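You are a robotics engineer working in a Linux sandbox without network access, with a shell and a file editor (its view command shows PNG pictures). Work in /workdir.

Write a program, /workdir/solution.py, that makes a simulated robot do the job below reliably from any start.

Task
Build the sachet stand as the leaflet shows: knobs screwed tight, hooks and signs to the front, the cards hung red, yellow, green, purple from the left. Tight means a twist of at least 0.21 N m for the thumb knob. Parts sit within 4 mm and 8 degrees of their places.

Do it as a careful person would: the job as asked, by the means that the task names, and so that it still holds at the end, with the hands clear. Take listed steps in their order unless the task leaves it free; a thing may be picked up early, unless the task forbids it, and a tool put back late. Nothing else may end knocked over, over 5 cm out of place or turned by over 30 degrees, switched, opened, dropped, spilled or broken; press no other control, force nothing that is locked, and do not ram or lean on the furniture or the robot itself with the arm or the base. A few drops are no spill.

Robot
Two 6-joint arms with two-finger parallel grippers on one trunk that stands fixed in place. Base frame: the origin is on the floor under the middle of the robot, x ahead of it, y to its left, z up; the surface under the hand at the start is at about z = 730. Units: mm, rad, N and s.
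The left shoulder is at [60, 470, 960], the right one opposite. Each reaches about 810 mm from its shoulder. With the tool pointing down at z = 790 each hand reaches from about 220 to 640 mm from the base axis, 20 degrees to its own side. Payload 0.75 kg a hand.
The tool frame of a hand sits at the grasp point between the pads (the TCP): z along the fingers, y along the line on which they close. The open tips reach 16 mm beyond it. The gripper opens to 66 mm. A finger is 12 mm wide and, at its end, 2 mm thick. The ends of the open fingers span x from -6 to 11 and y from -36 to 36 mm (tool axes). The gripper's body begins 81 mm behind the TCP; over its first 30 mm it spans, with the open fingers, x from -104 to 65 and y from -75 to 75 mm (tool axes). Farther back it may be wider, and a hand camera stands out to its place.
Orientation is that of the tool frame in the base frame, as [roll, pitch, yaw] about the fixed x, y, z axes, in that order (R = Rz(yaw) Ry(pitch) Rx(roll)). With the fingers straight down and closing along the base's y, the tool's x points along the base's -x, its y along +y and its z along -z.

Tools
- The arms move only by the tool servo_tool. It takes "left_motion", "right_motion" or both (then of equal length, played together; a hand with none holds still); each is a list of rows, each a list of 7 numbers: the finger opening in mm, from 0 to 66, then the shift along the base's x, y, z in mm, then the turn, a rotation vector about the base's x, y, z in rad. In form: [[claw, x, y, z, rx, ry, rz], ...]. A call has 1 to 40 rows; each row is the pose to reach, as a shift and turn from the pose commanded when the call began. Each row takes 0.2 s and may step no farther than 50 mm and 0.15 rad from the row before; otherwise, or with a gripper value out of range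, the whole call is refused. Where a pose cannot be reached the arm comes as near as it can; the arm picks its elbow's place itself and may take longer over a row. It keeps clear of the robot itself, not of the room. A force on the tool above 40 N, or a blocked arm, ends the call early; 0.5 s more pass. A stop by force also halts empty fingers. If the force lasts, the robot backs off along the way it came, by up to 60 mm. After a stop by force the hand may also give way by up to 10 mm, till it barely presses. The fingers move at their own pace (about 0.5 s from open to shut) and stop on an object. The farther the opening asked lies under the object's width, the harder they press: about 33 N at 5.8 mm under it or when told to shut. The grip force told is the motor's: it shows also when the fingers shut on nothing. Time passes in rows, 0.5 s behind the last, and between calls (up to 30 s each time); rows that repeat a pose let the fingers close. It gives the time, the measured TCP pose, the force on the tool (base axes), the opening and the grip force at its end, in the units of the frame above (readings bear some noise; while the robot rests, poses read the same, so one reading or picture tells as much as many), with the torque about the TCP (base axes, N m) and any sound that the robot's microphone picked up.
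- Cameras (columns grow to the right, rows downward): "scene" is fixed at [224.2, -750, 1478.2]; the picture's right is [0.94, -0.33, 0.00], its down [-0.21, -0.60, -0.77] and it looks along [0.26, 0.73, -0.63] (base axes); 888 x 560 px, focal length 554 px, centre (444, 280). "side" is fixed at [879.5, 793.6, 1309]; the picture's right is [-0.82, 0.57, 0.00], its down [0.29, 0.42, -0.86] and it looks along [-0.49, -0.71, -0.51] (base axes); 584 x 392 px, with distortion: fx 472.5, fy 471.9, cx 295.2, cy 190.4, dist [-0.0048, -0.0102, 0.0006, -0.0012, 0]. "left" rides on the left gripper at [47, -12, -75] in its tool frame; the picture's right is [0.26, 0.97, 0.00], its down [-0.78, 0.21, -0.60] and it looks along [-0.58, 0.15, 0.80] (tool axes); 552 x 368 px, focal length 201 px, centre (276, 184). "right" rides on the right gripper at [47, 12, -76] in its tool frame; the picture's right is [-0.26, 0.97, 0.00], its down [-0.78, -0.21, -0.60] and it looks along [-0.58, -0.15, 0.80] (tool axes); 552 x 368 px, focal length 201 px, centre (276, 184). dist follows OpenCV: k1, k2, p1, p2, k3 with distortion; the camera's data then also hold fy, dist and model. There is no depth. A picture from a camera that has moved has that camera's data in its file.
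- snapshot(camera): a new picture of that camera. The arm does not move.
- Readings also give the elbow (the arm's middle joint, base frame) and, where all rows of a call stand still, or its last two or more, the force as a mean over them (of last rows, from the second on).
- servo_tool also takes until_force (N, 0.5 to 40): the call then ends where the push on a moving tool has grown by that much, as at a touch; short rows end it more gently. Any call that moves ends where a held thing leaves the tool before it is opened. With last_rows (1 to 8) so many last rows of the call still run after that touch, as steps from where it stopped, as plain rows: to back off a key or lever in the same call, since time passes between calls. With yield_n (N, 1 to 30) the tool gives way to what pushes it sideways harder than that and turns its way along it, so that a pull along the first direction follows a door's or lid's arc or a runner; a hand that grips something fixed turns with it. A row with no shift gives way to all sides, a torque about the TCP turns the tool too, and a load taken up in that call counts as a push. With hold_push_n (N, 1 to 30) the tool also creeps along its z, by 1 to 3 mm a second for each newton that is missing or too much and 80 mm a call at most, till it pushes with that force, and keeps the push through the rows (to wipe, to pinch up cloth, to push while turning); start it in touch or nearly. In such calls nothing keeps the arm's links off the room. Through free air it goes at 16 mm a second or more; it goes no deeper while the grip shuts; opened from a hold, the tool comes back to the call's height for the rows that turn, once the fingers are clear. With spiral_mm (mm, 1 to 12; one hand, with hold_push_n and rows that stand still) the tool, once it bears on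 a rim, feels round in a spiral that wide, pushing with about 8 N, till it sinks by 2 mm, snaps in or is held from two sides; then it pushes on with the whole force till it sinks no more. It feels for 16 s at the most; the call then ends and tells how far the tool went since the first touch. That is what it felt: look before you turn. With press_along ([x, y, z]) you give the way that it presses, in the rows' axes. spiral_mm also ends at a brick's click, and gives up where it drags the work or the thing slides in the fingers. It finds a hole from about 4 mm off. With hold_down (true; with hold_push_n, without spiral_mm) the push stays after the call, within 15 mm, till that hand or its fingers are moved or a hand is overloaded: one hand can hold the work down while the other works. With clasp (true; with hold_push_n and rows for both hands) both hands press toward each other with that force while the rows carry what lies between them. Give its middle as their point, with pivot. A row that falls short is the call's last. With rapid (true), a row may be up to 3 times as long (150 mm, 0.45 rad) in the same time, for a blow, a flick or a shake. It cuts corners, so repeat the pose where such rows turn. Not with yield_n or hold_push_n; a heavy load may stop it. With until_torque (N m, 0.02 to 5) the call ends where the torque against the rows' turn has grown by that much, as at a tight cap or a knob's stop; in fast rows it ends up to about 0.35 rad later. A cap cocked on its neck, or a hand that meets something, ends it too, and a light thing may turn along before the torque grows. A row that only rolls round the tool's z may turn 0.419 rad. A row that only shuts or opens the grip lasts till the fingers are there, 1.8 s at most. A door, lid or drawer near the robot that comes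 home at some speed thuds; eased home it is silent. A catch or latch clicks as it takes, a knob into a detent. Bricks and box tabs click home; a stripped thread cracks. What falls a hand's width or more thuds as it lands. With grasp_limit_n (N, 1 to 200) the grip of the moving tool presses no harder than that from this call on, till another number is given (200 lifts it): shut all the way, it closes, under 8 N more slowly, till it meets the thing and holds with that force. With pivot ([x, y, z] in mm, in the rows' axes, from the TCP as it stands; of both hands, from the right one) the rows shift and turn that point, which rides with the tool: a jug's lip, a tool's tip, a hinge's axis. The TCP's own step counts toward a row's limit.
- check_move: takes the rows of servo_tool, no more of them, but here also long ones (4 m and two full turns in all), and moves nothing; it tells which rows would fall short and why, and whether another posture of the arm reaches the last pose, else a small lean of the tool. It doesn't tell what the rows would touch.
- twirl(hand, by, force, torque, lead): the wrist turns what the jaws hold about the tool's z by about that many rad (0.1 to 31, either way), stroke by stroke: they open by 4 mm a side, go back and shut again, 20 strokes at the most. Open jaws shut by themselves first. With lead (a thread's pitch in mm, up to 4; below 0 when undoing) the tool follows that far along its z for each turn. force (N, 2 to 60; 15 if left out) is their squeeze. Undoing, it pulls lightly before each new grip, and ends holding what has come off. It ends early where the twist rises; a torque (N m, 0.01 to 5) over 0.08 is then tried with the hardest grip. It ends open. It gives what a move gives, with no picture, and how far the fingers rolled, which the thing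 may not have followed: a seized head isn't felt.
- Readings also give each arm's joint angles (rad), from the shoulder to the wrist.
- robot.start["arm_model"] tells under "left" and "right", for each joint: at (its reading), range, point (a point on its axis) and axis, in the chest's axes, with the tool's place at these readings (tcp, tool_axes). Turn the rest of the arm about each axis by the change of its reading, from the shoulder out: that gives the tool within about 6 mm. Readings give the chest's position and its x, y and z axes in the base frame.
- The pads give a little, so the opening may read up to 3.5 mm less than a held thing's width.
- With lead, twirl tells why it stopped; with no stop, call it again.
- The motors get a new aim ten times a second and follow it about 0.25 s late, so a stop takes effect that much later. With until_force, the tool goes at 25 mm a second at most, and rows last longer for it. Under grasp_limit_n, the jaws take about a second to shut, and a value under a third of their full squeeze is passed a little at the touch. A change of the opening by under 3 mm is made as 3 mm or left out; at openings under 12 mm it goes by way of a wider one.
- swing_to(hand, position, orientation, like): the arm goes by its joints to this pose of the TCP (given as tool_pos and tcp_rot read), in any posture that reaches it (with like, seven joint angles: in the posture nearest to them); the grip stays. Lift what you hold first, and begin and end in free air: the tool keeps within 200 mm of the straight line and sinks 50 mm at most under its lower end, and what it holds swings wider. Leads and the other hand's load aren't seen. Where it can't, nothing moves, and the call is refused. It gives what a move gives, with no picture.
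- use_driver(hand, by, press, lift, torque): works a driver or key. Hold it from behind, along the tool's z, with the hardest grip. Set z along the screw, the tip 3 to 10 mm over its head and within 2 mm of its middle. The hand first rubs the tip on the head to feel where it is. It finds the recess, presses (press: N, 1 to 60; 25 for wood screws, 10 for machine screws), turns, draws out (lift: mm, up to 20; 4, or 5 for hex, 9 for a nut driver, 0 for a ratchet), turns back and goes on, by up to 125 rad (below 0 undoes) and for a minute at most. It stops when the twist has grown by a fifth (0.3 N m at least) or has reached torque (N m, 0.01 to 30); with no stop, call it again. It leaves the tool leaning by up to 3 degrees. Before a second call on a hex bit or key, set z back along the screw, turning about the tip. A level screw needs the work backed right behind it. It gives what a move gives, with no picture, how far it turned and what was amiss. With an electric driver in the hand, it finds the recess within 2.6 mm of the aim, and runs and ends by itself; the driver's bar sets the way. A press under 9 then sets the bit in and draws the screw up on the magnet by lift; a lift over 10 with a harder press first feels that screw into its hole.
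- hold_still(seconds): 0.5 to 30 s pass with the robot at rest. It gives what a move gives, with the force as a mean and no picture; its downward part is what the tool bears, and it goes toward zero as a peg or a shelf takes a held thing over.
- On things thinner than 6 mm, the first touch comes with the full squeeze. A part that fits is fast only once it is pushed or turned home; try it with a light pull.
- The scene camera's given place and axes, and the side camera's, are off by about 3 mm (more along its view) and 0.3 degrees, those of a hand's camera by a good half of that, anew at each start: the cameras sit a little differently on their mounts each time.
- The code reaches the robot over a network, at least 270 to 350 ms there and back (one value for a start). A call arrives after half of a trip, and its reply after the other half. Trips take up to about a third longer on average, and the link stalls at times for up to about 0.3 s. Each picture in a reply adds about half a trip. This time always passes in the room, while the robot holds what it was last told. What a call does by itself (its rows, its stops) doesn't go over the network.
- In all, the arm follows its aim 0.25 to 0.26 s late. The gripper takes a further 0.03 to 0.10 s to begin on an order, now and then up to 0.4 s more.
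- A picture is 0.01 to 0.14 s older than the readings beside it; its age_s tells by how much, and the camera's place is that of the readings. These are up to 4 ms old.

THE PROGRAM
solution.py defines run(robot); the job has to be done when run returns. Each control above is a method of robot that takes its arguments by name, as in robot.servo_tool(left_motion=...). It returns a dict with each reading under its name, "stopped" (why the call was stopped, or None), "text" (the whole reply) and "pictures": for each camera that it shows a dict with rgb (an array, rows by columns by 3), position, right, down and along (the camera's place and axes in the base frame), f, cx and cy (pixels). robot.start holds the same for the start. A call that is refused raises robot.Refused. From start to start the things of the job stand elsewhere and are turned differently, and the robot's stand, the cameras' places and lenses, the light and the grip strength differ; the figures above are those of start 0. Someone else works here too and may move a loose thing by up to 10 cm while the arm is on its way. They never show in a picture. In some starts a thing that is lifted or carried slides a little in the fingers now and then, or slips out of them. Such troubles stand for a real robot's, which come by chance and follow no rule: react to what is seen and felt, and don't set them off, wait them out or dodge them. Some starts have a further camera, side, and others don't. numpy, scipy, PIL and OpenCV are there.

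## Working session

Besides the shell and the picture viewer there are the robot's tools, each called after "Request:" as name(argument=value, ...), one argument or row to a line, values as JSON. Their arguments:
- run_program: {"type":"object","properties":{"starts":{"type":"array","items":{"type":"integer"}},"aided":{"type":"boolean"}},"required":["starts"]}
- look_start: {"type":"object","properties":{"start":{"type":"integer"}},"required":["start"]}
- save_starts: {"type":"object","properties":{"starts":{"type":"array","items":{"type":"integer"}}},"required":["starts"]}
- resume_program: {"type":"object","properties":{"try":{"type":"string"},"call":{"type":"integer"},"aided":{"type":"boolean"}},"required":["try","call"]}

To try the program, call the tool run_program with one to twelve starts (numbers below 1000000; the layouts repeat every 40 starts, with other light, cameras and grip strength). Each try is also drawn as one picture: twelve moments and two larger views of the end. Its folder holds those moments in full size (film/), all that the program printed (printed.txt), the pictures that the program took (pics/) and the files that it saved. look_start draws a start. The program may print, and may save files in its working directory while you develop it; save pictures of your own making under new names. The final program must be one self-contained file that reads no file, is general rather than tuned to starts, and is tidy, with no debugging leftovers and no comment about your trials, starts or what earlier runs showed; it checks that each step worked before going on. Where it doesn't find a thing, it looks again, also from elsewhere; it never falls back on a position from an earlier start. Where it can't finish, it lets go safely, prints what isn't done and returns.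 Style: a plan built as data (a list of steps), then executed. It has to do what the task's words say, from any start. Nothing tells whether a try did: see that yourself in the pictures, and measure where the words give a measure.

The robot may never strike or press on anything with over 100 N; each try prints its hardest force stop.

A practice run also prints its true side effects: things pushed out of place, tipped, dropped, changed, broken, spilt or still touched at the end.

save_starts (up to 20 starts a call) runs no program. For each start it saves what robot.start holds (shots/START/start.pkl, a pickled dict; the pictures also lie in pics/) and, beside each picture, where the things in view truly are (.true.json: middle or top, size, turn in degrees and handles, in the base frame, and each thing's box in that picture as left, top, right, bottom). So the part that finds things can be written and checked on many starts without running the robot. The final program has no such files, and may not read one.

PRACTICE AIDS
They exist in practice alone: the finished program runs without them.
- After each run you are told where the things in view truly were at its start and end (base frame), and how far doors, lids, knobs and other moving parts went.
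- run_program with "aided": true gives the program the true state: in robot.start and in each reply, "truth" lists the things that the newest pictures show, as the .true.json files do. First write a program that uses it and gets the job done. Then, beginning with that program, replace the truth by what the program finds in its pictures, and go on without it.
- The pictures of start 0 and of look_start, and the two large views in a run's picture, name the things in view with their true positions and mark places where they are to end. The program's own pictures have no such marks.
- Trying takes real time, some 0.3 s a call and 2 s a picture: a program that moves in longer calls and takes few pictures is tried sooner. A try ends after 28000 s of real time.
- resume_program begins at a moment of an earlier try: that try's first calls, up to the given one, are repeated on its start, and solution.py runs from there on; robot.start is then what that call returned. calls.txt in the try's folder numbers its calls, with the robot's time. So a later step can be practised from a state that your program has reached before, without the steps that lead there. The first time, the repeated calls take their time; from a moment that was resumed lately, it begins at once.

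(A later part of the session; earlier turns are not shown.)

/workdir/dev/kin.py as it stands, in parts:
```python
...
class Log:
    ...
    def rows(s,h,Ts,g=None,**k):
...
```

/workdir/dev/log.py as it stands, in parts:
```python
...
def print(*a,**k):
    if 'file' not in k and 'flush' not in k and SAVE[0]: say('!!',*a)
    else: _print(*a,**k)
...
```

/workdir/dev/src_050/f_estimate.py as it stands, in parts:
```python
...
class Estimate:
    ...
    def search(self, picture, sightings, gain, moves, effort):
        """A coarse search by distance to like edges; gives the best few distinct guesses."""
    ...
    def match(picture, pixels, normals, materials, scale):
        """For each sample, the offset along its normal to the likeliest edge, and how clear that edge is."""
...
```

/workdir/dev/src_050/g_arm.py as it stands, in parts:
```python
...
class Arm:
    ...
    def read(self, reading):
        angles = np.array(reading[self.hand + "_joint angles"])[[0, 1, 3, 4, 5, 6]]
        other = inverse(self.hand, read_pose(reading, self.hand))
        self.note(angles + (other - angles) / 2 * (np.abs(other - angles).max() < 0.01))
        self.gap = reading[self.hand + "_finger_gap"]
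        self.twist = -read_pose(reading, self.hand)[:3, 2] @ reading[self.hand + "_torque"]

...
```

```bash
cd /workdir; for s in 88 92 93 94 95 96 97; do echo "--- $s"; grep -a "!!\|CRASH\|thud" runs/050_start$s/log.txt | cut -c1-140 | head -24; done
```

```text
--- 88
[250 499] !! stand the right post in its socket: the hand has no room to put the post 1 in
--- 92
[127 269] !! bring the foot within reach: the foot slipped out of the fingers
[648 1308] !! put a hook into hole 4: the hook 2 has turned in the fingers
[747 1486] !! put a hook into hole 4: the hand has no room to put the hook 2 in
[770 1525] !! put a hook into hole 4: the hand has no room to put the hook 2 in
[796 1570] !! put a hook into hole 4: the hand has no room to put the hook 2 in
[822 1614] !! put a hook into hole 4: the hand has no room to put the hook 2 in
[848 1659] !! put a hook into hole 4: the hand has no room to put the hook 2 in
[874 1702] !! put a hook into hole 4: the hand has no room to put the hook 2 in
[900 1745] !! put a hook into hole 4: the hand has no room to put the hook 2 in
[926 1789] !! put a hook into hole 4: the hand has no room to put the hook 2 in
[952 1834] !! put a hook into hole 4: the hand has no room to put the hook 2 in
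[978 1878] !! put a hook into hole 4: the hand has no room to put the hook 2 in
[1004 1923] !! put a hook into hole 4: the hand has no room to put the hook 2 in
--- 93
[509 1152] !! screw the left knob tight: the knob 1 has caught askew
--- 94
[66 143] !! bring the foot within reach: the foot slipped out of the fingers
[96 206] !! bring the foot within reach: the foot has been moved
[115 250] !! bring the foot within reach: the foot slipped out of the fingers
[367 760] !! lay the cross bar on the posts: the bar keeps the fingers off
[864 1762] !! put a hook into hole 3: the hook 2 is not where it was
[1031 2087] !! put a hook into hole 2: the hook 3 does not go in
[1283 2551] !! put a hook into hole 1: the hook 4 does not go in
--- 95
[67 167] !! bring the foot within reach: the foot has been moved
[84 205] !! bring the foot within reach: the foot slipped out of the fingers
[380 852] !! set the right knob on its stud: the knob 1 is not between the fingers
[449 1004] !! screw the right knob tight: the fingers did not close on the knob 1
[456 1011] !! screw the right knob tight: the foot has been moved
[493 1127] !! screw the right knob tight: the knob 1 has caught askew
[578 1302] !! screw the left knob tight: no hand can turn the knob 2
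[583 1306] !! screw the left knob tight: no hand can turn the knob 2
[588 1311] !! screw the left knob tight: no hand can turn the knob 2
[593 1316] !! screw the left knob tight: no hand can turn the knob 2
[598 1320] !! screw the left knob tight: no hand can turn the knob 2
[603 1324] !! screw the left knob tight: no hand can turn the knob 2
[608 1329] !! screw the left knob tight: no hand can turn the knob 2
[613 1334] !! screw the left knob tight: no hand can turn the knob 2
[618 1338] !! screw the left knob tight: no hand can turn the knob 2
[623 1342] !! screw the left knob tight: no hand can turn the knob 2
[628 1347] !! screw the left knob tight: no hand can turn the knob 2
[633 1351] !! screw the left knob tight: no hand can turn the knob 2
--- 96
[421 892] !! screw the right knob tight: the knob 1 has caught askew
[456 974] !! screw the right knob tight: the knob 1 has caught askew
--- 97
[130 257] !! bring the foot within reach: the foot slipped out of the fingers
[147 287] !! bring the foot within reach: the foot slipped out of the fingers
[536 1068] !! set the left knob on its stud: the foot has been moved
```

View /workdir/runs/050_start97/film.png

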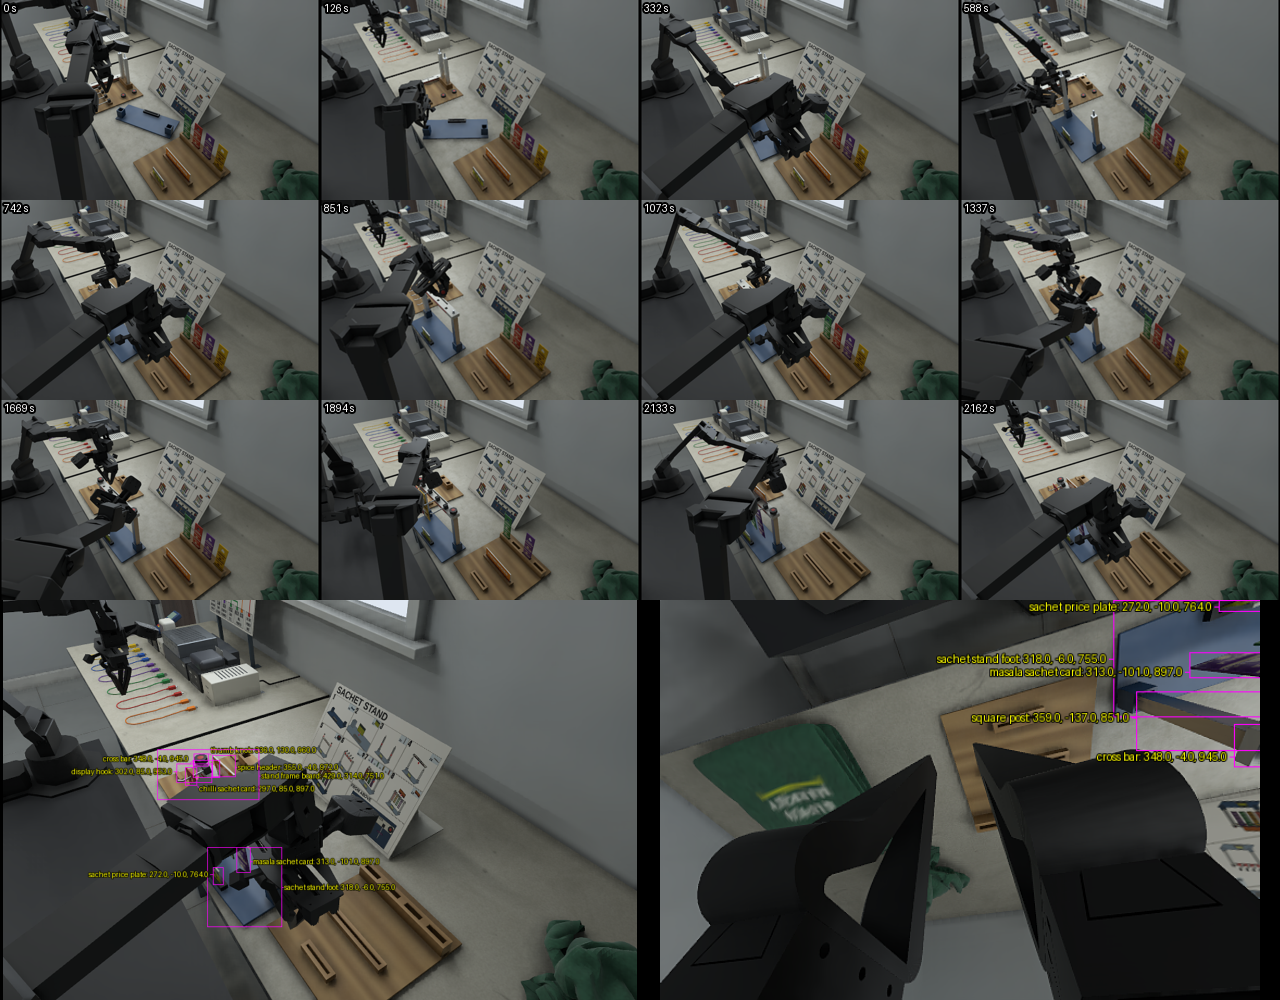

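```bash
cd /workdir; grep -a "inspect\|seated yellow" runs/050_start97/log.txt | cut -c1-120; ls -la --time-style=full-iso runs/050_start94/log.txt runs/050_start88/log.txt; ./H 50 92 600 800 "  look \|decide\|servo" 140 | head -110
```

```text
[902 1892] seated yellow card -0.8 0.6 -0.4 est [298.  24. 898.] y-84 t4 truth d[ 5.  -1.2 -0.7] y-86 t0
[1004 2155]   inspect plate 5.1  d[ 1.4  1.2 -0.3] y-85 t0
[1004 2155]   inspect hook 3 6.4  d[ 0.9  1.6 -0.6] y-85 t5
[1004 2155]   inspect hook 1 6.6  d[ 0.8  1.8 -0.8] y-85 t6
[1004 2155]   inspect hook 2 5.9  d[ 0.8  2.  -0.9] y-85 t5
[1004 2155]   inspect hook 4 3.5  d[ 0.7  1.2 -1.1] y-85 t6
[1004 2155]   inspect red card 3.9  d[ 1.   1.6 -1.3] y-86 t1
[1004 2155]   inspect yellow card 4.6  d[ 2.   1.4 -1.1] y-86 t0
[1004 2155]   inspect green card 6.1  d[ 1.1  2.2 -1. ] y-87 t0
[1004 2155]   inspect purple card 5.0  d[ 2.1  1.  -0.8] y-85 t1
[1004 2155]   inspect header 5.9  d[-1.7  1.1 -1.4] y-85 t5
-rw-r--r-- 1 agent agent  70117 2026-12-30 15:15:19.404884843 +0000 runs/050_start88/log.txt
-rw-r--r-- 1 agent agent 116881 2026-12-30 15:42:50.649951865 +0000 runs/050_start94/log.txt
[600 1211] roll 15 q6 -134 twist 0.24
[601 1212] roll 7 q6 -141 twist 0.29
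[602 1214] roll -1 q6 -141 twist -0.07
[604 1218] roll -270 q6 129 twist -0.01
[607 1222] roll 15 q6 116 twist 0.38
[608 1224] roll 8 q6 108 twist 0.32
[609 1225] roll -1 q6 107 twist 0.04
[612 1230] == 12 put a hook into hole 4 rss 445
[613 1230] way hook 1 17.7 [('left', 3, 42, 'bar', -31), ('right', 1, 15, 'bar', 93)]
[613 1230] way hook 2 17.6 [('left', 3, 42, 'bar', -31), ('right', 1, 15, 'bar', 93)]
[613 1230] way hook 3 17.7 [('left', 3, 42, 'bar', -31), ('right', 1, 15, 'bar', 93)]
[613 1230] way hook 4 25.2 [('left', 5, 0, 'bar', -93), ('right', 3, 42, 'bar', 93)]
[616 1245] verify hook 2 3.2 moved -0.0 -0.5 0.0 est [368. 268. 754.] y-87 t2 d[3.9 5.7 0.3] y-87 t3
[625 1261] took hook 2 (392.1 268.6 767.5 | -178.5 -44.4 2.4) gap 13.9 sq 21 F [-2. 4. 0.]
[627 1265] lifted (388.0 265.6 800.5 | -178.2 -44.1 2.0) gap 14.2 sq 22 F [-0. 0. -5.]
[630 1279] witness far 231 tilt 75 toward 90 vs own 81 closing 163
[632 1279] SHIFTED hook 2 0.0 0.0 0.0
[632 1279] held hook 2 in tool -35.6 -0.5 2.9 | ev 6.0 y-92 t4 d[5.6 6.2 1.3] y-91 t6 | ref d[ 4.8 7. -0.3] y88 t0
[637 1286] held hook 2 in tool -35.8 -0.5 3.3 | ev 5.1 y-92 t2 d[6.1 6.5 1.6] y-91 t6 | ref d[ 4.9 7. -0.3] y88 t0
[639 1286] held hook 2 in tool -35.6 -0.6 2.6 | ev 5.6 y-91 t2 d[6.3 6.3 0.9] y-91 t6 | ref d[ 4.8 6.9 -0.3] y88 t0
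[639 1286] hover [-0.2 -0.4 4.3 | -0.9 2.2 0.4] sd 0.2 0.4 0.4 Fz -6
[640 1296] feel_in [-1.4 3.5 -2.2 | 0.3 2.3 0.8] sd 0.8 1.0 1.0 Fz 18
[641 1299] push_home [-1.4 4.6 -8.9 | 0.7 0.3 0.3] sd 1.1 1.5 1.6 Fz 17
[642 1303] push_home [-2.8 7.9 -15.9 | 1.0 0.5 0.5] sd 1.3 1.7 1.8 Fz 19
[645 1304] SHIFTED hook 2 -13.6 0.2 3.6
[645 1304] held hook 2 in tool -9.4 -0.4 -25.7 | ev 1.0 y-92 t64 d[ 4.6 5.3 -4.8] y-89 t47 | ref d[ 3.1 6.6 -0.3] y88 t1
[645 1304] home False -3.2 -19.4 10.8 tilt 63.9
[646 1308] lifted (354.9 -19.6 981.0 | -178.6 -40.3 -1.9) gap 14.2 sq 21 F [-1. 7. -4.]
[648 1308] SHIFTED hook 2 0.0 0.0 0.0
[648 1308] held hook 2 in tool -11.6 -0.5 -20.0 | ev 2.9 y-91 t49 d[1.9 5.2 1.2] y-89 t47 | ref d[ 2.7 6.4 -0.3] y88 t0
[648 1308] !! put a hook into hole 4: the hook 2 has turned in the fingers
[651 1315] lifted (353.1 -21.1 1003.3 | -178.4 -40.2 -2.2) gap 14.2 sq 21 F [-2. 8. -5.]
[659 1336] witness far 231 tilt 75 toward 90 vs own 88 closing 163
[661 1336] held hook 2 in tool -11.3 -0.6 -20.2 | ev 3.3 y-92 t3 d[ 4.1 4.9 -1.3] y-92 t0 | ref d[ 4.5 4.6 -0.3] y88 t0
[666 1344] held hook 2 in tool -11.1 -0.7 -20.2 | ev 3.2 y-91 t3 d[ 3.8 3.5 -1.1] y-91 t1 | ref d[ 4.3 4.8 -0.3] y88 t0
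[671 1350] SHIFTED hook 2 0.0 0.0 0.0
[671 1350] held hook 2 in tool -9.0 -0.8 -26.3 | ev 3.8 y-91 t4 d[ 9.7 3.5 -2.3] y-90 t2 | ref d[ 4.5 4.9 -0.3] y88 t0
[674 1356] hover [0.4 -2.3 4.0 | -2.3 2.0 0.6] sd 0.8 1.1 1.2 Fz -1
[675 1363] feel_in [1.3 -1.5 -1.9 | -0.9 2.8 0.5] sd 0.8 1.3 1.5 Fz 12
[676 1366] push_home [1.8 1.1 -3.4 | 1.0 0.1 -0.4] sd 1.0 1.5 1.8 Fz 20
[677 1368] lifted (345.0 37.6 981.4 | -7.0 -86.7 -174.9) gap 13.9 sq 21 F [ 2. 0. -5.]
[679 1368] held hook 2 in tool -5.0 -0.8 -23.1 | ev 2.8 y-93 t4 d[ 5.6 4.2 -0. ] y-92 t1 | ref d[ 4.7 3.1 -0.3] y88 t0
[684 1376] SHIFTED hook 2 0.0 0.0 0.0
[684 1376] held hook 2 in tool -5.8 0.0 -22.4 | ev 3.4 y-90 t2 d[ 5.3 4.7 -0.7] y-90 t2 | ref d[ 4.6 3.2 -0.3] y88 t0
[689 1383] held hook 2 in tool -7.6 0.6 -22.7 | ev 4.4 y-90 t3 d[5.2 4.3 1.1] y-90 t3 | ref d[ 4.4 3.2 -0.3] y88 t0
[692 1390] hover [-0.3 -2.5 4.6 | -1.3 1.9 0.5] sd 0.7 1.1 1.3 Fz 1
[693 1396] feel_in [1.7 -1.8 -1.6 | 0.4 2.6 0.3] sd 0.7 1.3 1.6 Fz 16
[694 1399] push_home [2.4 0.2 -1.7 | 1.2 0.1 -0.2] sd 0.9 1.4 1.8 Fz 21
[695 1401] lifted (341.6 39.1 984.2 | -9.6 -85.9 -173.1) gap 13.9 sq 21 F [ 1. -2. -0.]
[697 1401] held hook 2 in tool -7.3 1.0 -21.1 | ev 3.8 y-91 t1 d[4. 5.4 1.6] y-93 t2 | ref d[ 3.4 4.9 -0.3] y88 t0
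[702 1408] SHIFTED hook 2 0.0 0.0 0.0
[702 1408] held hook 2 in tool -6.8 1.0 -22.0 | ev 2.6 y-92 t3 d[4.3 4.8 2.5] y-93 t5 | ref d[ 4.3 3.4 -0.3] y88 t0
[707 1415] held hook 2 in tool -7.1 1.0 -22.6 | ev 2.9 y-91 t2 d[5.5 4.3 2.4] y-93 t4 | ref d[ 4.3 3.7 -0.3] y88 t0
[710 1422] hover [2.1 -0.5 3.1 | -2.0 2.0 0.2] sd 0.7 1.1 1.2 Fz -0
[711 1428] feel_in [1.9 0.4 -7.1 | -0.9 3.2 0.3] sd 0.8 1.3 1.6 Fz 13
[712 1431] push_home [2.9 3.5 -11.0 | 0.8 -0.1 -0.3] sd 0.9 1.5 1.8 Fz 18
[715 1432] SHIFTED hook 2 0.0 0.0 0.0
[715 1432] held hook 2 in tool 9.2 1.0 -19.8 | ev 0.9 y-92 t12 d[3.1 4.6 8.2] y-94 t27 | ref d[ 2.8 3.5 -0.3] y88 t0
[715 1432] home False 3.0 3.4 9.8 tilt 11.9
[716 1436] lifted (348.3 38.0 977.2 | -6.3 -86.9 -176.6) gap 13.9 sq 21 F [ 0. -2. -0.]
[718 1436] SHIFTED hook 2 0.0 0.0 0.0
[718 1436] held hook 2 in tool 11.6 0.3 -23.4 | ev 1.0 y-93 t14 d[7.1 4.6 6.5] y-94 t27 | ref d[ 3.6 3.2 -0.3] y88 t0
[723 1444] held hook 2 in tool 11.6 0.3 -23.4 | ev 1.4 y-92 t2 d[5.7 3.8 6.7] y-93 t15 | ref d[ 3.4 3.1 -0.2] y88 t0
[727 1449] held hook 2 in tool 11.8 0.2 -23.4 | ev 1.1 y-91 t3 d[5.3 3.5 6.8] y-92 t16 | ref d[ 3.3 3.1 -0.2] y88 t0
[730 1455] hover [-0.1 -0.8 6.4 | -2.3 1.6 0.1] sd 1.0 0.9 0.9 Fz 2
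[731 1462] feel_in [3.7 -0.6 -1.3 | -2.3 0.3 -0.1] sd 1.1 1.1 1.2 Fz 20
[732 1465] push_home [3.5 -1.2 -1.1 | 1.0 0.0 -0.1] sd 1.2 1.3 1.6 Fz 24
[733 1467] lifted (344.9 37.9 970.7 | -1.4 -71.5 179.6) gap 14.2 sq 22 F [ 2. -5. -4.]
[735 1467] held hook 2 in tool 12.7 -0.1 -23.3 | ev -0.2 y-92 t2 d[6.1 4. 7.9] y-93 t16 | ref d[ 3.5 0. -0.2] y88 t0
[739 1473] held hook 2 in tool 14.4 -0.0 -23.1 | ev 0.0 y-91 t5 d[7. 2.4 7.1] y-93 t20 | ref d[ 3.5 0.7 -0.2] y88 t0
[744 1479] held hook 2 in tool 14.0 -0.1 -23.5 | ev 0.7 y-92 t2 d[6.6 1.8 8. ] y-93 t17 | ref d[ 3.5 0.8 -0.2] y88 t0
[747 1486] hover [3.9 -3.8 6.6 | -1.8 1.5 -0.2] sd 1.0 1.2 1.3 Fz 3
[747 1486] !! put a hook into hole 4: the hand has no room to put the hook 2 in
[749 1489] lifted (345.3 39.4 986.5 | -2.7 -72.6 -178.9) gap 13.9 sq 22 F [ 2. -7. -10.]
[757 1508] witness far 160 tilt 76 toward 90 vs own 95 closing 164
[759 1508] held hook 2 in tool 13.8 -0.1 -23.1 | ev 0.6 y-92 t3 d[6.6 2.7 7.3] y-93 t18 | ref d[ 3.8 3.1 -0.2] y88 t0
[764 1515] SHIFTED hook 2 0.0 0.0 0.0
[764 1515] held hook 2 in tool 14.2 -0.6 -20.3 | ev -0.4 y-91 t6 d[4.6 2.6 6.8] y-91 t18 | ref d[ 4.8 2.9 -0.2] y88 t0
[769 1522] SHIFTED hook 2 0.0 0.0 0.0
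[769 1522] held hook 2 in tool 13.7 -0.3 -19.3 | ev -1.3 y-92 t3 d[3.5 3.3 6.5] y-92 t14 | ref d[ 5.1 3.2 -0.2] y88 t0
[770 1525] hover [1.8 -2.1 4.0 | -2.9 2.1 0.7] sd 0.6 0.6 0.6 Fz 2
[770 1525] !! put a hook into hole 4: the hand has no room to put the hook 2 in
[773 1530] lifted (343.2 38.0 994.0 | -8.2 -69.2 -172.6) gap 13.9 sq 21 F [ 2. -3. -1.]
[781 1549] witness far 161 tilt 75 toward 90 vs own 95 closing 162
[783 1549] SHIFTED hook 2 0.0 0.0 0.0
[783 1549] held hook 2 in tool 19.4 -0.6 -21.3 | ev 1.7 y-92 t10 d[7.5 3.5 3.1] y-91 t13 | ref d[ 7.1 5.1 -0.2] y88 t0
[788 1557] SHIFTED hook 2 0.0 0.0 0.0
[788 1557] held hook 2 in tool 19.8 -0.4 -20.2 | ev 2.4 y-91 t3 d[7.8 4.2 1.3] y-91 t5 | ref d[ 7.9 4.9 -0.2] y88 t0
[793 1563] held hook 2 in tool 19.7 -0.3 -20.2 | ev 2.9 y-91 t3 d[7.9 3.6 1.1] y-90 t4 | ref d[ 7.8 4.5 -0.2] y88 t0
[796 1570] hover [3.7 -2.9 6.3 | -2.3 1.5 -0.1] sd 0.8 1.0 1.0 Fz -1
[796 1570] !! put a hook into hole 4: the hand has no room to put the hook 2 in
[799 1575] lifted (344.9 34.1 991.7 | -2.6 -59.2 -178.6) gap 13.9 sq 21 F [ 1. 0. -1.]
```

```bash
cd /workdir; ./H 50 95 366 470 "  look \|decide\|servo\|roll " 140 | head -70
```

```text
[368 823] verify knob 1 3.3 moved -0.1 -3.4 0.1 est [353. 1. 961.] y2 t0 d[-7.3 0.3 -0.8] y-112 t0
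[368 823] seated knob 1 -0.2 -3.4 0.1 est [353. 1. 961.] y2 t0 d[-7.4 0.3 -0.8] y-112 t0
[368 823] way knob 1 1.7 [('right', 1, 18, 'post 1', 0)]
[371 836] verify knob 1 2.1 moved 0.4 -0.2 -0.2 est [354. 0. 961.] y2 t0 d[-7.8 0.5 -0.6] y-112 t0
[380 852] !! set the right knob on its stud: the knob 1 is not between the fingers
[393 879] REFOUND knob 1 bar est [354. 1. 960.] y1 t0 d[-6.7 0.3 -0.4] y-112 t0
[394 879] way knob 1 2.6 [('right', 2, 32, 'post 1', 0)]
[397 892] verify knob 1 0.7 moved -0.1 0.1 -0.1 est [354. 1. 960.] y1 t1 d[-6.6 0.2 -0.3] y-112 t0
[401 899] took knob 1 (353.0 -4.5 969.2 | -179.9 -31.2 91.1) gap 26.8 sq 25 F [1. 0. 0.]
[402 901] lifted (351.9 -6.3 989.2 | -179.6 -30.6 91.1) gap 26.8 sq 26 F [8. 9. 1.]
[406 923] witness far 299 tilt 55 toward -60 vs own 59 closing 46
[408 923] held knob 1 in tool -0.2 -0.2 10.2 | ev 3.4 y-90 t2 d[-8.3 0.9 -0.5] y157 t2 | ref d[-7.4 0.5 0.1] y-89 t0
[413 930] held knob 1 in tool -0.3 -0.3 10.3 | ev 3.3 y-90 t2 d[-8.9 0.1 -0.6] y157 t3 | ref d[-7.5 0.7 0.2] y-89 t0
[418 937] held knob 1 in tool -0.4 -0.3 10.4 | ev 3.2 y-90 t3 d[-8. -0.2 -0.2] y157 t3 | ref d[-7.5 0.7 0.3] y-89 t0
[418 937] hover [-0.9 -0.2 5.1 | 0.3 -1.1 -0.4] sd 0.4 0.5 0.5 Fz 2
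[419 945] feel_in [-0.5 1.0 -4.4 | 0.8 -1.5 -0.1] sd 0.7 1.0 1.0 Fz 8
[420 948] push_home [0.9 0.5 -4.9 | 0.5 -0.1 0.2] sd 1.0 1.3 1.3 Fz 19
[423 949] held knob 1 in tool 0.0 -0.2 10.2 | ev 3.4 y-89 t2 d[-8.7 0.2 0.2] y158 t0 | ref d[-7.5 -1.2 0.2] y-89 t0
[423 949] home True 1.1 1.2 -0.3 tilt 1.5
[427 956] verify knob 1 4.3 moved 0.7 -0.0 1.6 est [ 360. -238. 969.] y-89 t2 d[-8.1 1. -1.6] y158 t0
[427 956] seated knob 1 0.1 0.5 1.5 est [ 360. -238. 969.] y-89 t2 d[-8. 1.1 -1.6] y158 t0
[427 956] == 9 screw the right knob tight rss 487
[431 967] verify knob 1 3.1 moved -0.3 0.5 -0.4 est [ 360. -238. 968.] y-89 t0 d[-7.8 0.8 -1.2] y158 t0
[449 1004] !! screw the right knob tight: the fingers did not close on the knob 1
[456 1011] !! screw the right knob tight: the foot has been moved
```

```bash
cd /workdir; cat > dev/st2.py <<'E'
import glob,re,sys,numpy as np
kind=sys.argv[1]; rows=[]
for r in sys.argv[2:]:
  for d in sorted(glob.glob(f'/workdir/runs/{r}_*')):
    try: L=open(d+'/log.txt',errors='ignore').read().split('\n')
    except: continue
    cur=None; ev=None
    for l in L:
        m=re.search(r'took (\S+).* sq (\d+)',l)
        if m: cur=m[1]; sq=int(m[2])
        if cur!=kind: continue
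        m=re.match(r'\[(\d+) .*(hover|feel_in|push_home) \[(.*?)\|.*Fz (\S+)',l)
        if m:
            v=np.array(m[3].split(),float)
            if m[2]=='hover': hv=v
            if m[2]=='feel_in': ev=[d[-11:],m[1],sq,hv,v,m[4],[]]
            elif m[2]=='push_home' and ev: ev[6].append(round(v[2]))
        if ev and ('seated' in l or 'lifted' in l or '!!' in l):
            rows.append(('seated' in l,*ev)); ev=None
rows.sort(key=lambda r:-r[5][2])
for r in rows:
    if not r[0] or r[5][2]>-5: print('ok ' if r[0] else 'BAD',*r[1:])
print(len(rows),np.histogram([-r[5][2] for r in rows if r[0]],[-5,1,2,3,4,5,6,8,10,12,50])[0])
E
python3 dev/st2.py hook 047 048 050
```

```text
BAD 047_start74 821 33 [-1.8 -1.6 24.2] [-1.9 -2.7 16.6] -7 []
BAD 050_start94 744 25 [ 0.6 -0.2  5. ] [3.7 1.8 1.4] 16 []
BAD 050_start94 761 25 [2.4 1.6 1.8] [4.1 4.5 0.9] 12 []
BAD 050_start94 727 25 [1.3 0.1 3.4] [4.  3.  0.8] 14 []
BAD 048_start75 940 21 [0.5 0.1 4.1] [2.4 4.  0.7] 12 []
BAD 047_start70 708 28 [-1.2 -0.3  4.8] [-2.   1.4  0.4] 15 []
BAD 050_start94 1134 24 [ 1.4 -2.2  4.3] [ 2.3  1.4 -0.1] 16 []
BAD 047_start71 753 33 [-0.7 -0.3  6.1] [-1.4 -2.2 -0.3] -9 []
BAD 050_start94 710 25 [1.  0.8 5.8] [ 3.3  3.  -0.4] 18 []
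BAD 050_start94 935 24 [ 1.5 -0.4  4.3] [ 3.6  2.2 -0.6] 12 [-1]
BAD 050_start94 1209 26 [0.1 0.4 6.2] [ 1.1  3.5 -0.9] 6 [-1]
BAD 048_start76 794 33 [-1.4 -0.4  2.8] [-1.5 -1.8 -1. ] -2 [-11]
BAD 050_start94 1029 24 [2.5 0.7 4.5] [ 3.8  5.  -1.2] 14 [-2]
BAD 050_start94 1310 26 [-0.4  3.   4.2] [ 0.3  6.6 -1.2] 16 [0]
BAD 050_start92 731 21 [-0.1 -0.8  6.4] [ 3.7 -0.6 -1.3] 20 [-1]
BAD 050_start94 1227 26 [1.3 1.1 6.5] [ 1.3  4.  -1.3] 17 [-1]
BAD 050_start94 1346 26 [3.  3.  7.1] [ 2.8  6.4 -1.4] 15 [-1]
BAD 050_start94 1281 26 [1.8 0.4 2.7] [ 3.3  3.  -1.5] 10 [-2]
BAD 050_start92 693 21 [-0.3 -2.5  4.6] [ 1.7 -1.8 -1.6] 16 [-2]
BAD 050_start94 989 24 [1.7 1.7 5.1] [ 1.6  5.9 -1.6] 14 [-2]
BAD 050_start94 1245 26 [0.6 2.2 6.5] [ 1.8  4.8 -1.6] 14 [-1]
ok  047_start71 762 33 [-0.6  0.5  5.5] [-1.2 -0.3 -1.8] 5 [-12]
BAD 050_start94 1194 26 [0.8 2.  5.6] [ 1.4  5.1 -1.8] 4 [-2]
BAD 050_start92 675 21 [ 0.4 -2.3  4. ] [ 1.3 -1.5 -1.9] 12 [-3]
BAD 050_start94 1263 26 [-1.1  1.   7.9] [-1.8  2.7 -1.9] 14 [-2]
BAD 050_start94 1328 26 [-0.8 -0.2  6. ] [-1.4  3.1 -1.9] 11 [-2]
BAD 050_start94 971 24 [ 1.  -1.   3.4] [ 3.5  1.7 -2. ] 16 [-3]
BAD 050_start92 640 21 [-0.2 -0.4  4.3] [-1.4  3.5 -2.2] 18 [-9, -16]
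BAD 050_start94 1364 26 [-1.4  2.6  3.1] [-1.   4.8 -2.2] 14 [-2]
ok  050_start94 852 25 [1.8 0.4 3.5] [ 3.2  3.5 -2.3] 18 [-14]
ok  048_start75 909 21 [-0.6  0.6  6. ] [ 0.1  2.7 -2.4] 17 [-14]
BAD 050_start94 1058 24 [-0.6  3.8  3.2] [-0.3  9.8 -2.4] 13 [-2]
BAD 050_start94 1097 24 [3.3 1.2 2.2] [ 4.2  6.3 -2.4] 12 [-2]
BAD 050_start94 953 24 [0.2 1.5 5. ] [ 2.4  2.9 -2.6] 17 [-3]
ok  050_start97 659 31 [ 0.2 -0.3  5.4] [-1.1 -1.4 -2.7] -4 [-12]
ok  047_start74 829 33 [-0.5  0.3  6.4] [-0.6 -2.  -3.2] -8 [-10]
BAD 050_start97 792 31 [ 0.9 -0.4  3.3] [ 0.7 -0.6 -3.4] 6 [-3]
BAD 050_start94 1007 24 [-0.6 -0.1  4.5] [-0.8  2.7 -6.7] 14 [-9, -9, -9, -9]
BAD 050_start92 711 21 [ 2.1 -0.5  3.1] [ 1.9  0.4 -7.1] 13 [-11]
BAD 050_start94 1115 24 [-1.5  0.8  5.8] [  0.3   2.6 -10.5] 12 [-11]
BAD 048_start79 576 30 [-0.1 -0.5  4. ] [  0.1   0.8 -11.1] 18 [-11]
BAD 050_start94 1076 24 [-0.2 -0.8  3.6] [  0.6   2.3 -11.3] 11 [-12]
156 [ 0  1  3  1  0  2 14 21 50 27]
```

```bash
cd /workdir; ./H 50 95 427 500 "  look \|decide\|XX" 150 | head -60; ./H 50 95 60 110 "  look \|decide\|XX" 150 | head -24
```

```text
[427 956] verify knob 1 4.3 moved 0.7 -0.0 1.6 est [ 360. -238. 969.] y-89 t2 d[-8.1 1. -1.6] y158 t0
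[427 956] seated knob 1 0.1 0.5 1.5 est [ 360. -238. 969.] y-89 t2 d[-8. 1.1 -1.6] y158 t0
[427 956] == 9 screw the right knob tight rss 487
[431 967] verify knob 1 3.1 moved -0.3 0.5 -0.4 est [ 360. -238. 968.] y-89 t0 d[-7.8 0.8 -1.2] y158 t0
[438 982] roll 270 q6 125 twist 0.21
[439 983] roll -1 q6 125 twist 0.04
[441 988] roll -270 q6 -145 twist -0.04
[444 995] roll 270 q6 124 twist 0.24
[445 996] roll -1 q6 123 twist 0.04
[447 1002] roll -270 q6 -146 twist -0.07
[449 1004] !! screw the right knob tight: the fingers did not close on the knob 1
[456 1011] !! screw the right knob tight: the foot has been moved
[472 1077] REFOUND foot None est [ 364. -122. 755.] y-105 t0 d[-13.9 -6.3 3.8] y-107 t2
[475 1092] verify knob 1 2.6 moved -6.7 -0.8 0.9 est [ 351. -260. 968.] y-124 t1 d[-9.1 0.6 5.2] y-108 t2
[481 1103] <servo_tool> row 3 (right hand): the torque grew by the amount asked
[481 1103] roll 315 q6 -128 twist -0.07
[482 1104] roll 15 q6 -115 twist 0.34
[483 1106] roll 8 q6 -107 twist 0.48
[484 1107] roll -2 q6 -107 twist 0.03
[488 1113] roll -61 q6 -169 twist -0.10
[490 1122] roll 270 q6 101 twist -0.00
[492 1125] roll -15 q6 87 twist -0.09
[493 1127] !! screw the right knob tight: the knob 1 has caught askew
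[60 146] pulled 99 (365.8 23.3 757.8 | 179.7 -30.4 -126.4) gap 30.9 sq 25 F [ 18. -24. -8.]
[67 167] !! bring the foot within reach: the foot has been moved
[73 176] REFOUND foot None est [390. -89. 755.] y-37 t0 d[-6.9 0.6 -0. ] y-37 t0
[74 176] foot (389.9 -88.6 730.0 | 0.0 -0.0 -37.0) [(0, 4), (15, 9)]
[78 193] verify foot 6.7 moved 0.0 0.5 -0.0 est [390. -88. 755.] y-37 t0 d[-6.9 0.1 -0. ] y-37 t0
[84 205] <servo_tool> row 8 (left hand): the held thing left the tool
[84 205] !! bring the foot within reach: the foot slipped out of the fingers
[93 224] REFOUND foot None est [410. -89. 755.] y-44 t0 d[-7.8 2.1 0. ] y-44 t0
[94 224] foot (409.8 -89.1 730.0 | -0.0 -0.0 -43.6) [(0, 3), (15, 9)]
[98 236] verify foot 6.7 moved -1.5 1.5 0.0 est [408. -88. 755.] y-44 t0 d[-6.3 0.6 -0. ] y-44 t0
[107 250] pulled 54 (385.2 27.1 754.8 | -179.5 -1.2 127.5) gap 30.9 sq 25 F [-22. 21. -1.]
[107 250] foot (434.4 -85.7 730.0 | -0.0 -0.0 -52.5) [(15, 8)]
```

```bash
cd /workdir; cat src/k_foot.py
```

```text
# ---------------------------------------------------------------- bringing the foot within reach

GYRATION, STRIDE, SOCKET_GRIP = 155.0, 25.0, 30.0
LEANS = np.array([[0, 0], [1, 0], [-1, 0], [0, 1], [0, -1]]) * np.sin(rad(30))
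HOLDS = [(hand, np.array(socket, float), lean) for hand in HANDS for socket in SOCKETS for lean in LEANS]


def turned(vectors, yaw):
    c, s = np.cos(yaw), np.sin(yaw)
    return np.stack([c * vectors[..., 0] - s * vectors[..., 1], s * vectors[..., 0] + c * vectors[..., 1]], -1)


def dragged(states, sockets, shifts):
    """Where the foot (x, y, yaw) gets to when one of its sockets is pulled over the table like a pin."""
    lever = turned(sockets, states[:, 2])
    swing = (lever[:, 0] * shifts[:, 1] - lever[:, 1] * shifts[:, 0]) / (GYRATION ** 2 + (lever ** 2).sum(1))
    return np.c_[states[:, :2] + lever + shifts - turned(lever, swing), wrap(states[:, 2] + swing)]


def foot_distance(states, state):
    return norm(states[..., :2] - state[:2], axis=-1) + 150 * np.abs(wrap(states[..., 2] - state[2]))


def half_depth(states):
    """How far the foot reaches from its middle along the base's x."""
    return 152 * np.abs(np.cos(states[..., 2])) + 62 * np.abs(np.sin(states[..., 2]))


def room_on_table(states, outlines):
    """The distance from the foot to the nearest of some rectangles, each given by its four corners."""
    own = states[:, None, :2] + turned(rectangle(0, 0, 304, 124)[None], states[:, None, 2])
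    room = np.full(len(states), np.inf)
    for outline in outlines:
        sides = np.broadcast_to(unit(np.diff(outline[:3], axis=0)), (len(states), 2, 2))
        axes = np.concatenate([sides, unit(np.diff(own[:, :3], axis=1))], 1).transpose(0, 2, 1)
        a, b = own @ axes, outline @ axes
        room = np.minimum(room, np.maximum(a.min(1) - b.max(1), b.min(1) - a.max(1)).max(1))
    return room


def drag_plan(start, held, toll, graspable, arrived):
    """The cheapest row of (hold, foot state) to a good place; changes of grip and tight spots cost extra."""
    sockets = np.array([socket for _, socket, _ in HOLDS])
    strides = STRIDE * ring(0, 0, 1, 12)
    least = np.full((len(HOLDS), 64, 90, 90), 255, np.uint8)
    reached, regripped, waiting = [], np.zeros(least.shape[1:], bool), {}

    def cells_of(nodes):
        return nodes[:, 3].astype(int), *(np.floor(nodes[:, :3] / [15, 15, rad(4)]).astype(int) % least.shape[1:]).T

    def queue(cost, states, hold, parents):
        nodes = np.c_[states, hold, parents].astype(np.float32)
        nodes = nodes[(least[cells_of(nodes)] > cost) & graspable(states, np.asarray(hold))]
        nodes = nodes[np.unique(np.ravel_multi_index(cells_of(nodes), least.shape), return_index=True)[1]]
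        if len(nodes):
            least[cells_of(nodes)] = cost
            waiting.setdefault(cost, []).append(nodes)

    for hold in range(len(HOLDS)):
        queue(0 if hold == held else 8, start[None], [hold], [-1])
    while waiting and (cost := min(waiting)) < 220:
        nodes, rest = np.split(np.vstack(waiting.pop(cost)), [6000])
        if len(rest):
            waiting[cost] = [rest]
        nodes = nodes[least[cells_of(nodes)] == cost]
        tolls = toll(nodes[:, :3])
        nodes, tolls = nodes[tolls >= 0], tolls[tolls >= 0]
        (hold, *cells), numbers = cells_of(nodes), sum(map(len, reached)) + np.arange(len(nodes))
        reached.append(nodes)
        misfit = arrived(nodes[:, :3])
        if len(nodes) and misfit.min() < 1:
            path, number, reached = [], numbers[misfit.argmin()], np.vstack(reached)
            while number >= 0:
                path.insert(0, (int(reached[number, 3]), reached[number, :3].astype(float)))
                number = int(reached[number, 4])
            return path
        for extra in set(tolls.tolist()):
            each = np.repeat(np.flatnonzero(tolls == extra), len(strides))
            moved = dragged(nodes[each, :3], sockets[hold[each]], np.resize(strides, (len(each), 2)))
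            queue(cost + 1 + extra, moved, hold[each], numbers[each])
        fresh = np.flatnonzero(~regripped[tuple(cells)])
        regripped[tuple(cells)] = True
        for other in range(len(HOLDS) if len(fresh) else 0):
            queue(cost + 8 + bool(HOLDS[other][2].any()), nodes[fresh, :3], np.full(len(fresh), other), numbers[fresh])
    return None


class FootWork(Hands):
    station = None

    def foot_state(self):
        T = self.pose("foot")
        return np.array([T[0, 3], T[1, 3], yaw_of(T)])

    def outline(self, name):
        return corners(placed(self.pose(name), SHAPES[name].boxes[:1]))[0, [0, 4, 6, 2], :2]

    def outlines(self):
        """What the foot must not run into on the table."""
        return [self.outline(n) for n in self.things() if n != "foot" and self.estimate.frames[n].parent is None]

    def awkwardness(self, states):
        """How ill a place suits the stand: it should face the robot, near the table's edge, each stud in a hand's reach."""
        studs = states[:, None, :2] + turned(np.array(SOCKETS, float)[None], states[:, None, 2])
        reach = np.min([norm(studs - shoulder(hand)[:2], axis=2) for hand in HANDS], 0).max(1)
        yaw = wrap(states[:, 2] + np.pi / 2)
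        overhang = np.maximum(self.edge + half_depth(states), TRUNK_FRONT + 102) - states[:, 0]
        hooks = np.array([self.pose(n) for n in self.things() if "hook" in n])
        room = (np.abs(studs[:, :, None] - hooks[:, :2, 3]) * [0.7, 1]).max(3) - 45 * np.abs(hooks[:, 2, 0])
        lacks = [(4, reach - 540), (4, overhang), (1, 95 - room.min((1, 2))),
                 (4, 6 - room_on_table(states, self.outlines()))]
        cost = states[:, 0] - self.edge + 0.4 * np.abs(states[:, 1]) + 2 * np.abs(deg(yaw))
        return cost + sum(weight * np.maximum(lack, 0) for weight, lack in lacks)

    def least_awkwardness(self):
        x, y, yaw = np.meshgrid(self.edge + np.arange(64, 130, 6), np.arange(-300, 200, 5), rad(np.arange(-114, -65, 3)))
        return self.awkwardness(np.c_[x.ravel(), y.ravel(), yaw.ravel()]).min()

    def socket_grips(self, hold):
        _, socket, lean = HOLDS[hold]
        approach = np.r_[lean, -np.sqrt(1 - lean @ lean)]
        closings = [closing for closing in (X, -X, Y, -Y) if closing @ approach == 0]
        return [grip_at(np.r_[socket, SOCKET_GRIP], closing, approach) for closing in closings]

    def plan_drag(self, enough, barred, held, nudge, overhang):
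        """The foot may nudge a tray a little, and hang over the table's edge a little: any farther and it catches there."""
        start, outlines = self.foot_state(), self.outlines()
        least = min(-nudge, room_on_table(start[None], outlines)[0] - 0.5)
        front = min(start[0] - half_depth(start) - 1, self.edge - overhang)
        back = max(start[0] + half_depth(start) + 1, self.fixed[1, 0, 0] - self.fixed[1, 4, 0] - 10)
        tall = np.array([self.pose(n)[:2, 3] for n in self.things() if "card" in n or "post" in n])
        hands, sockets, leans = map(np.array, zip(*HOLDS))
        shoulders, free = np.array([shoulder(hand) for hand in hands]), np.isin(hands, self.free_hands())

        def toll(states):
            depth, room = half_depth(states), room_on_table(states, outlines)
            tolls = np.array([14, 5, 1, 0])[np.digitize(room, [-3, 3, 10])]
            tolls += np.digitize(self.edge + depth - states[:, 0], [10, 20, 30])
            return np.where((states[:, 0] - depth > front) & (states[:, 0] + depth < back) & (room > least), tolls, -1)

        def graspable(states, hold):
            point, lean = states[:, :2] + turned(sockets[hold], states[:, 2]), turned(leans[hold], states[:, 2])
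            clear = free[hold] & (norm((point - 95 * lean)[:, None] - tall, axis=2).min(1, initial=999) > 95)
            clear &= point[:, 0] > TRUNK_FRONT + 62 + 55 * norm(lean, axis=1) + 200 * np.maximum(lean[:, 0], 0)
            for bad, state in barred:
                clear &= (hold != bad) | (foot_distance(states, state) > 22)
            return clear & (norm(point - 205 * lean - shoulders[hold, :2], axis=1) < 580)

        return drag_plan(start, held, toll, graspable, lambda states: self.awkwardness(states) / enough)

    def stroke(self, hand, grip, states):
        """Readings that carry a gripped socket through as many of these foot states as the arm can."""
        arm, obstacles, path = self.arms[hand], self.obstacles(hand, ["foot", OTHER[hand]]), []
        for x, y, yaw in states:
            q = arm.solve(flat(x, y, TABLE, yaw) @ grip)
            jumps = path and np.abs(q - path[-1]).max() > 0.7
            if joint_room(q) < 0.03 or jumps or self.clearance(hand, [q], obstacles, 46)[0] < 9:
                break
            path.append(q)
        return path

    def leave_socket(self, hand):
        self.rest(hand)
        self.fingers(hand, 52)
        self.back_off(hand, "foot")
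        self.estimate.loosen("foot", spread(1, 0, 0, 0.5))
        self.look(hand, self.near("foot", 450))

    def bring_foot(self):
        """Drags the heavy foot by its sockets to the station, a short way at a time."""
        enough, hold, grip, barred, plan = self.least_awkwardness() + 22, None, None, [], None
        for attempt in range(60):
            now = self.foot_state()
            if not plan or len(plan) == 1 or foot_distance(now, plan[0][1]) > 14:
                plan = (self.plan_drag(enough + attempt, barred, hold, 8, 30)
                        or self.plan_drag(enough + attempt + 40, barred, hold, 18, 45))
            if plan is None:
                raise Trouble("there is no way to bring the foot within reach")
            while len(plan) > 1 and plan[0][0] != plan[1][0]:
                plan.pop(0)
            states = [now] + [state for _, state in takewhile(lambda node: node[0] == plan[0][0], plan[1:])]
            goes_on = len(plan) > 1 and plan[0][0] == hold
            if hold is not None and not (goes_on and self.holds_on(HOLDS[hold][0], grip, states)):
                self.leave_socket(HOLDS[hold][0])
                hold = None
            if len(plan) == 1:
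                self.station = self.foot_state()
                return
            hand, socket, _ = HOLDS[plan[0][0]]
            if hold is None:
                grip = max(self.socket_grips(plan[0][0]), key=lambda g: self.stroke_merit(hand, g, states))
                feasible = len(self.stroke(hand, grip, states))
                if feasible < min(3, len(states)):
                    barred, plan = barred + [(plan[0][0], states[feasible])], None
                    continue
                self.park(OTHER[hand])
                self.reach_for(hand, "foot", grip, 52)
                if not 27 < self.fingers(hand, 0) < 36:
                    raise Lost("foot", "is not between the fingers")
                hold = plan[0][0]
            count = min(6, len(self.stroke(hand, grip, states)))
            plan = plan[max(count - 1, 0):]
            if count < 2 or self.pull(hand, socket, grip, states[:count]) < 8:
                barred, plan = barred + [(hold, states[1])], None
        raise Trouble("the foot did not get within reach")

    def holds_on(self, hand, grip, states):
        """Tells whether the fingers are still low enough on the socket, and the arm can go on."""
        height = apply(self.arms[hand].true_pose(), PAD)[2] - TABLE
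        return height < SOCKET_GRIP + 13 and len(self.stroke(hand, grip, states)) > 1

    def stroke_merit(self, hand, grip, states):
        path = self.stroke(hand, grip, states)
        return len(path) - 0.1 * max((abs(q[5]) for q in path), default=0)

    def pull(self, hand, socket, grip, states):
        """The foot holds the arm back, so the arm aims a little beyond; a stop by force only ends the stroke early."""
        arm, start = self.arms[hand], apply(self.arms[hand].true_pose(), PAD)
        poses = [flat(x, y, TABLE, yaw) @ grip for x, y, yaw in states]
        poses.append(shifted(poses[-1], 9 * unit(poses[-1][:3, 3] - poses[-2][:3, 3])))
        self.urge(hand, [arm.solve(between(a, b, share)) for a, b in zip(poses, poses[1:]) for share in (0.5, 1)])
        pad = apply(arm.true_pose(), PAD)
        yaw = states[np.argmin([norm(apply(T, PAD) - pad) for T in poses[:-1]])][2]
        self.estimate.put("foot", None, flat(*(pad[:2] - turned(socket, yaw)), TABLE, yaw), spread(0.5, 0.05, 0.1))
        self.estimate.loosen("foot", spread(5, 0, 0, 6), pose((*socket, 0)))
        brushed = [tray for tray in TRAYS if room_on_table(np.array(states), [self.outline(tray)]).min() < 12]
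        for tray in brushed:
            self.estimate.loosen(tray, spread(5, 0, 0, 2))
        if not 27 < arm.gap < 36:
            raise Lost("foot", "slipped out of the fingers")
        self.look(hand, ["foot", *brushed])
        picture = self.snap("scene")
        self.look("scene", ["foot", *brushed], picture)
        self.roll_call(picture)
        return norm(pad - start)
```

```bash
cd /workdir; cat O; sed -n '428,458p' runs/050_start95/calls.txt | cut -c1-110; ./H 50 97 525 560 "  look \|decide\|XX" 150 | head -20
```

```text
#!/usr/bin/env python3
# O run start scale cols call[:cam] ... -> v/a.png (last overlay of that call, or nearest earlier)
import sys,glob,os
sys.path.insert(0,'/workdir'); from mont import mont
run,start,scale,cols=sys.argv[1:5]; d='/workdir/runs/%03d_start%s/o/'%(int(run),start); fs=sorted(glob.glob(d+'[0-9]*.jpg')); out=[]
for a in sys.argv[5:]:
    n,_,cam=a.partition(':'); c=[f for f in fs if int(os.path.basename(f)[:4])<=int(n) and cam in os.path.basename(f)]
    last=os.path.basename(c[-1])[:4]; c=[f for f in c if os.path.basename(f)[:4]==last]; out.append(c[0] if not os.environ.get('X') else c[-1])
if os.path.exists('/workdir/v/a.png'): os.remove('/workdir/v/a.png')
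mont(out,'/workdir/v/a.png',int(cols),float(scale),1.0)
428 957.6 s snapshot
429 964.2 s servo_tool
430 967.3 s servo_tool
431 967.7 s snapshot
432 970.7 s servo_tool
433 971.1 s snapshot
434 973.3 s servo_tool
435 975.5 s servo_tool
436 977.1 s servo_tool
437 978.5 s servo_tool
438 981.9 s servo_tool
439 983.2 s servo_tool
440 984.6 s servo_tool
441 988.1 s servo_tool
442 988.4 s snapshot
443 990.2 s servo_tool
444 995.2 s servo_tool
445 996.5 s servo_tool
446 998.7 s servo_tool
447 1002.1 s servo_tool
448 1002.4 s snapshot
449 1004.4 s servo_tool
450 1005.5 s servo_tool
451 1006.5 s servo_tool
452 1008.8 s servo_tool
453 1011.0 s servo_tool
454 1011.4 s snapshot
455 1013.0 s snapshot
456 1014.1 s snapshot
457 1016.9 s servo_tool
458 1018.0 s servo_tool
[527 1044] roll 15 q6 -125 twist 0.38
[528 1046] roll 8 q6 -117 twist 0.48
[529 1047] roll -2 q6 -117 twist 0.07
[532 1052] == 10 set the left knob on its stud rss 482
[533 1052] way knob 1 0.3 [('left', 28, 0, 'post 2', 0)]
[536 1068] !! set the left knob on its stud: the foot has been moved
[542 1080] REFOUND foot None est [318. -7. 755.] y-85 t0 d[-0.2 1.4 -0.2] y-85 t0
[543 1080] way knob 1 0.6 [('left', 21, 0, 'post 2', 0)]
[545 1088] verify knob 1 3.6 moved -1.4 0.1 0.0 est [472. 229. 746.] y21 t0 d[-0. 0.4 0.3] y-91 t0
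[550 1097] took knob 1 (472.5 230.3 756.0 | -179.9 -0.9 -114.0) gap 26.8 sq 31 F [-3. 2. 1.]
[551 1099] lifted (472.1 230.3 780.0 | -179.9 -1.0 -113.9) gap 26.8 sq 31 F [ 2. -2. -3.]
[554 1114] witness far 300 tilt 55 toward 120 vs own 79 closing 74
[556 1114] held knob 1 in tool 1.2 0.1 10.5 | ev 3.6 y-85 t3 d[ 0.8 1.3 -0.5] y163 t2 | ref d[0.8 1.2 0.2] y-85 t0
[559 1117] held knob 1 in tool 1.1 0.1 10.6 | ev 3.6 y-85 t2 d[ 0.8 1.5 -0.8] y163 t1 | ref d[0.8 1.2 0.2] y-85 t0
[559 1117] hover [0.3 0.1 5.2 | 0.7 0.7 0.4] sd 0.3 0.3 0.5 Fz -0
[560 1125] feel_in [0.5 0.7 -4.3 | 0.8 1.1 0.3] sd 0.8 0.8 0.9 Fz 14
```

```bash
cd /workdir; ls runs/050_start95/o | awk '$1>="0425" && $1<="0460"'; ./O 50 95 0.75 3 433 442 448 427:scene 454 455; ./H 50 97 520 543 "XX" 150 | head -20; grep -a "foot" runs/050_start97/log.txt | awk -F'[][ ]' '$2>150 && $2<536' | grep -a "seated\|verify foot\|^.\{12\} foot" | tail -3 | cut -c1-140
```

```text
0426_right.jpg
0426_right.pkl
0426_rightx.jpg
0426_rightx.pkl
0426_rightxx.jpg
0426_rightxx.pkl
0427_left.jpg
0427_left.pkl
0427_leftx.jpg
0427_leftx.pkl
0427_leftxx.jpg
0427_leftxx.pkl
0431_right.jpg
0431_right.pkl
0433_right.jpg
0433_right.pkl
0442_right.jpg
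0442_right.pkl
0448_right.jpg
0448_right.pkl
0454_scene.jpg
0454_scene.pkl
0455_side.jpg
0455_side.pkl
0459_scene.jpg
0459_scene.pkl
[520 1033] roll 15 q6 109 twist 0.07
[521 1035] roll 15 q6 124 twist 0.07
[522 1036] roll 7 q6 131 twist 0.06
[524 1041] roll -270 q6 -138 twist -0.02
[525 1041] look right z1.0 k2:95/110 bar:99/375 (0.2s)
[527 1044] roll 15 q6 -125 twist 0.38
[528 1046] roll 8 q6 -117 twist 0.48
[529 1047] roll -2 q6 -117 twist 0.07
[531 1048] look right z2.5 k2:93/119 bar:97/99 (0.2s)
[532 1052] == 10 set the left knob on its stud rss 482
[533 1052] way knob 1 0.3 [('left', 28, 0, 'post 2', 0)]
[536 1068] !! set the left knob on its stud: the foot has been moved
[539 1072] look scene z2.0 RT:90/310 LT:95/22 foot:100/27 header:88/34 red:89/57 yellow:91/61 green:92/39 purple:88/61 p2:28/7 bar:100/16 (0.9s)
[540 1072] look side z3.2 RT:94/33 LT:97/360 foot:89/72 red:77/11 green:77/37 p2:97/75 h1:97/42 h2:89/41 h3:95/40 h4:90/40 k1:78/27 bar:93/16 (0.3s)
[542 1080] look view 0 z5.5 RT:76/117 LT:89/130 foot:87/162 plate:100/22 green:100/9 p1:77/9 p2:73/26 h1:94/28 h4:85/7 k1:88/27 bar:79/408 (0.4s)
[542 1080] decide foot True 1 [5.1 2.8 0.1]
[542 1080] REFOUND foot None est [318. -7. 755.] y-85 t0 d[-0.2 1.4 -0.2] y-85 t0
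[543 1080] way knob 1 0.6 [('left', 21, 0, 'post 2', 0)]
[159 312]   verify foot 4.9 moved -0.1 -0.0 -0.0 est [405. -25. 755.] y-122 t0 truth d[-0.1  3.1 -0.1] y-122 t0
[178 345]   verify foot 6.5 moved 0.4 -0.2 -0.0 est [343.  -6. 755.] y-95 t0 truth d[ 2.   1.6 -0. ] y-95 t0
```

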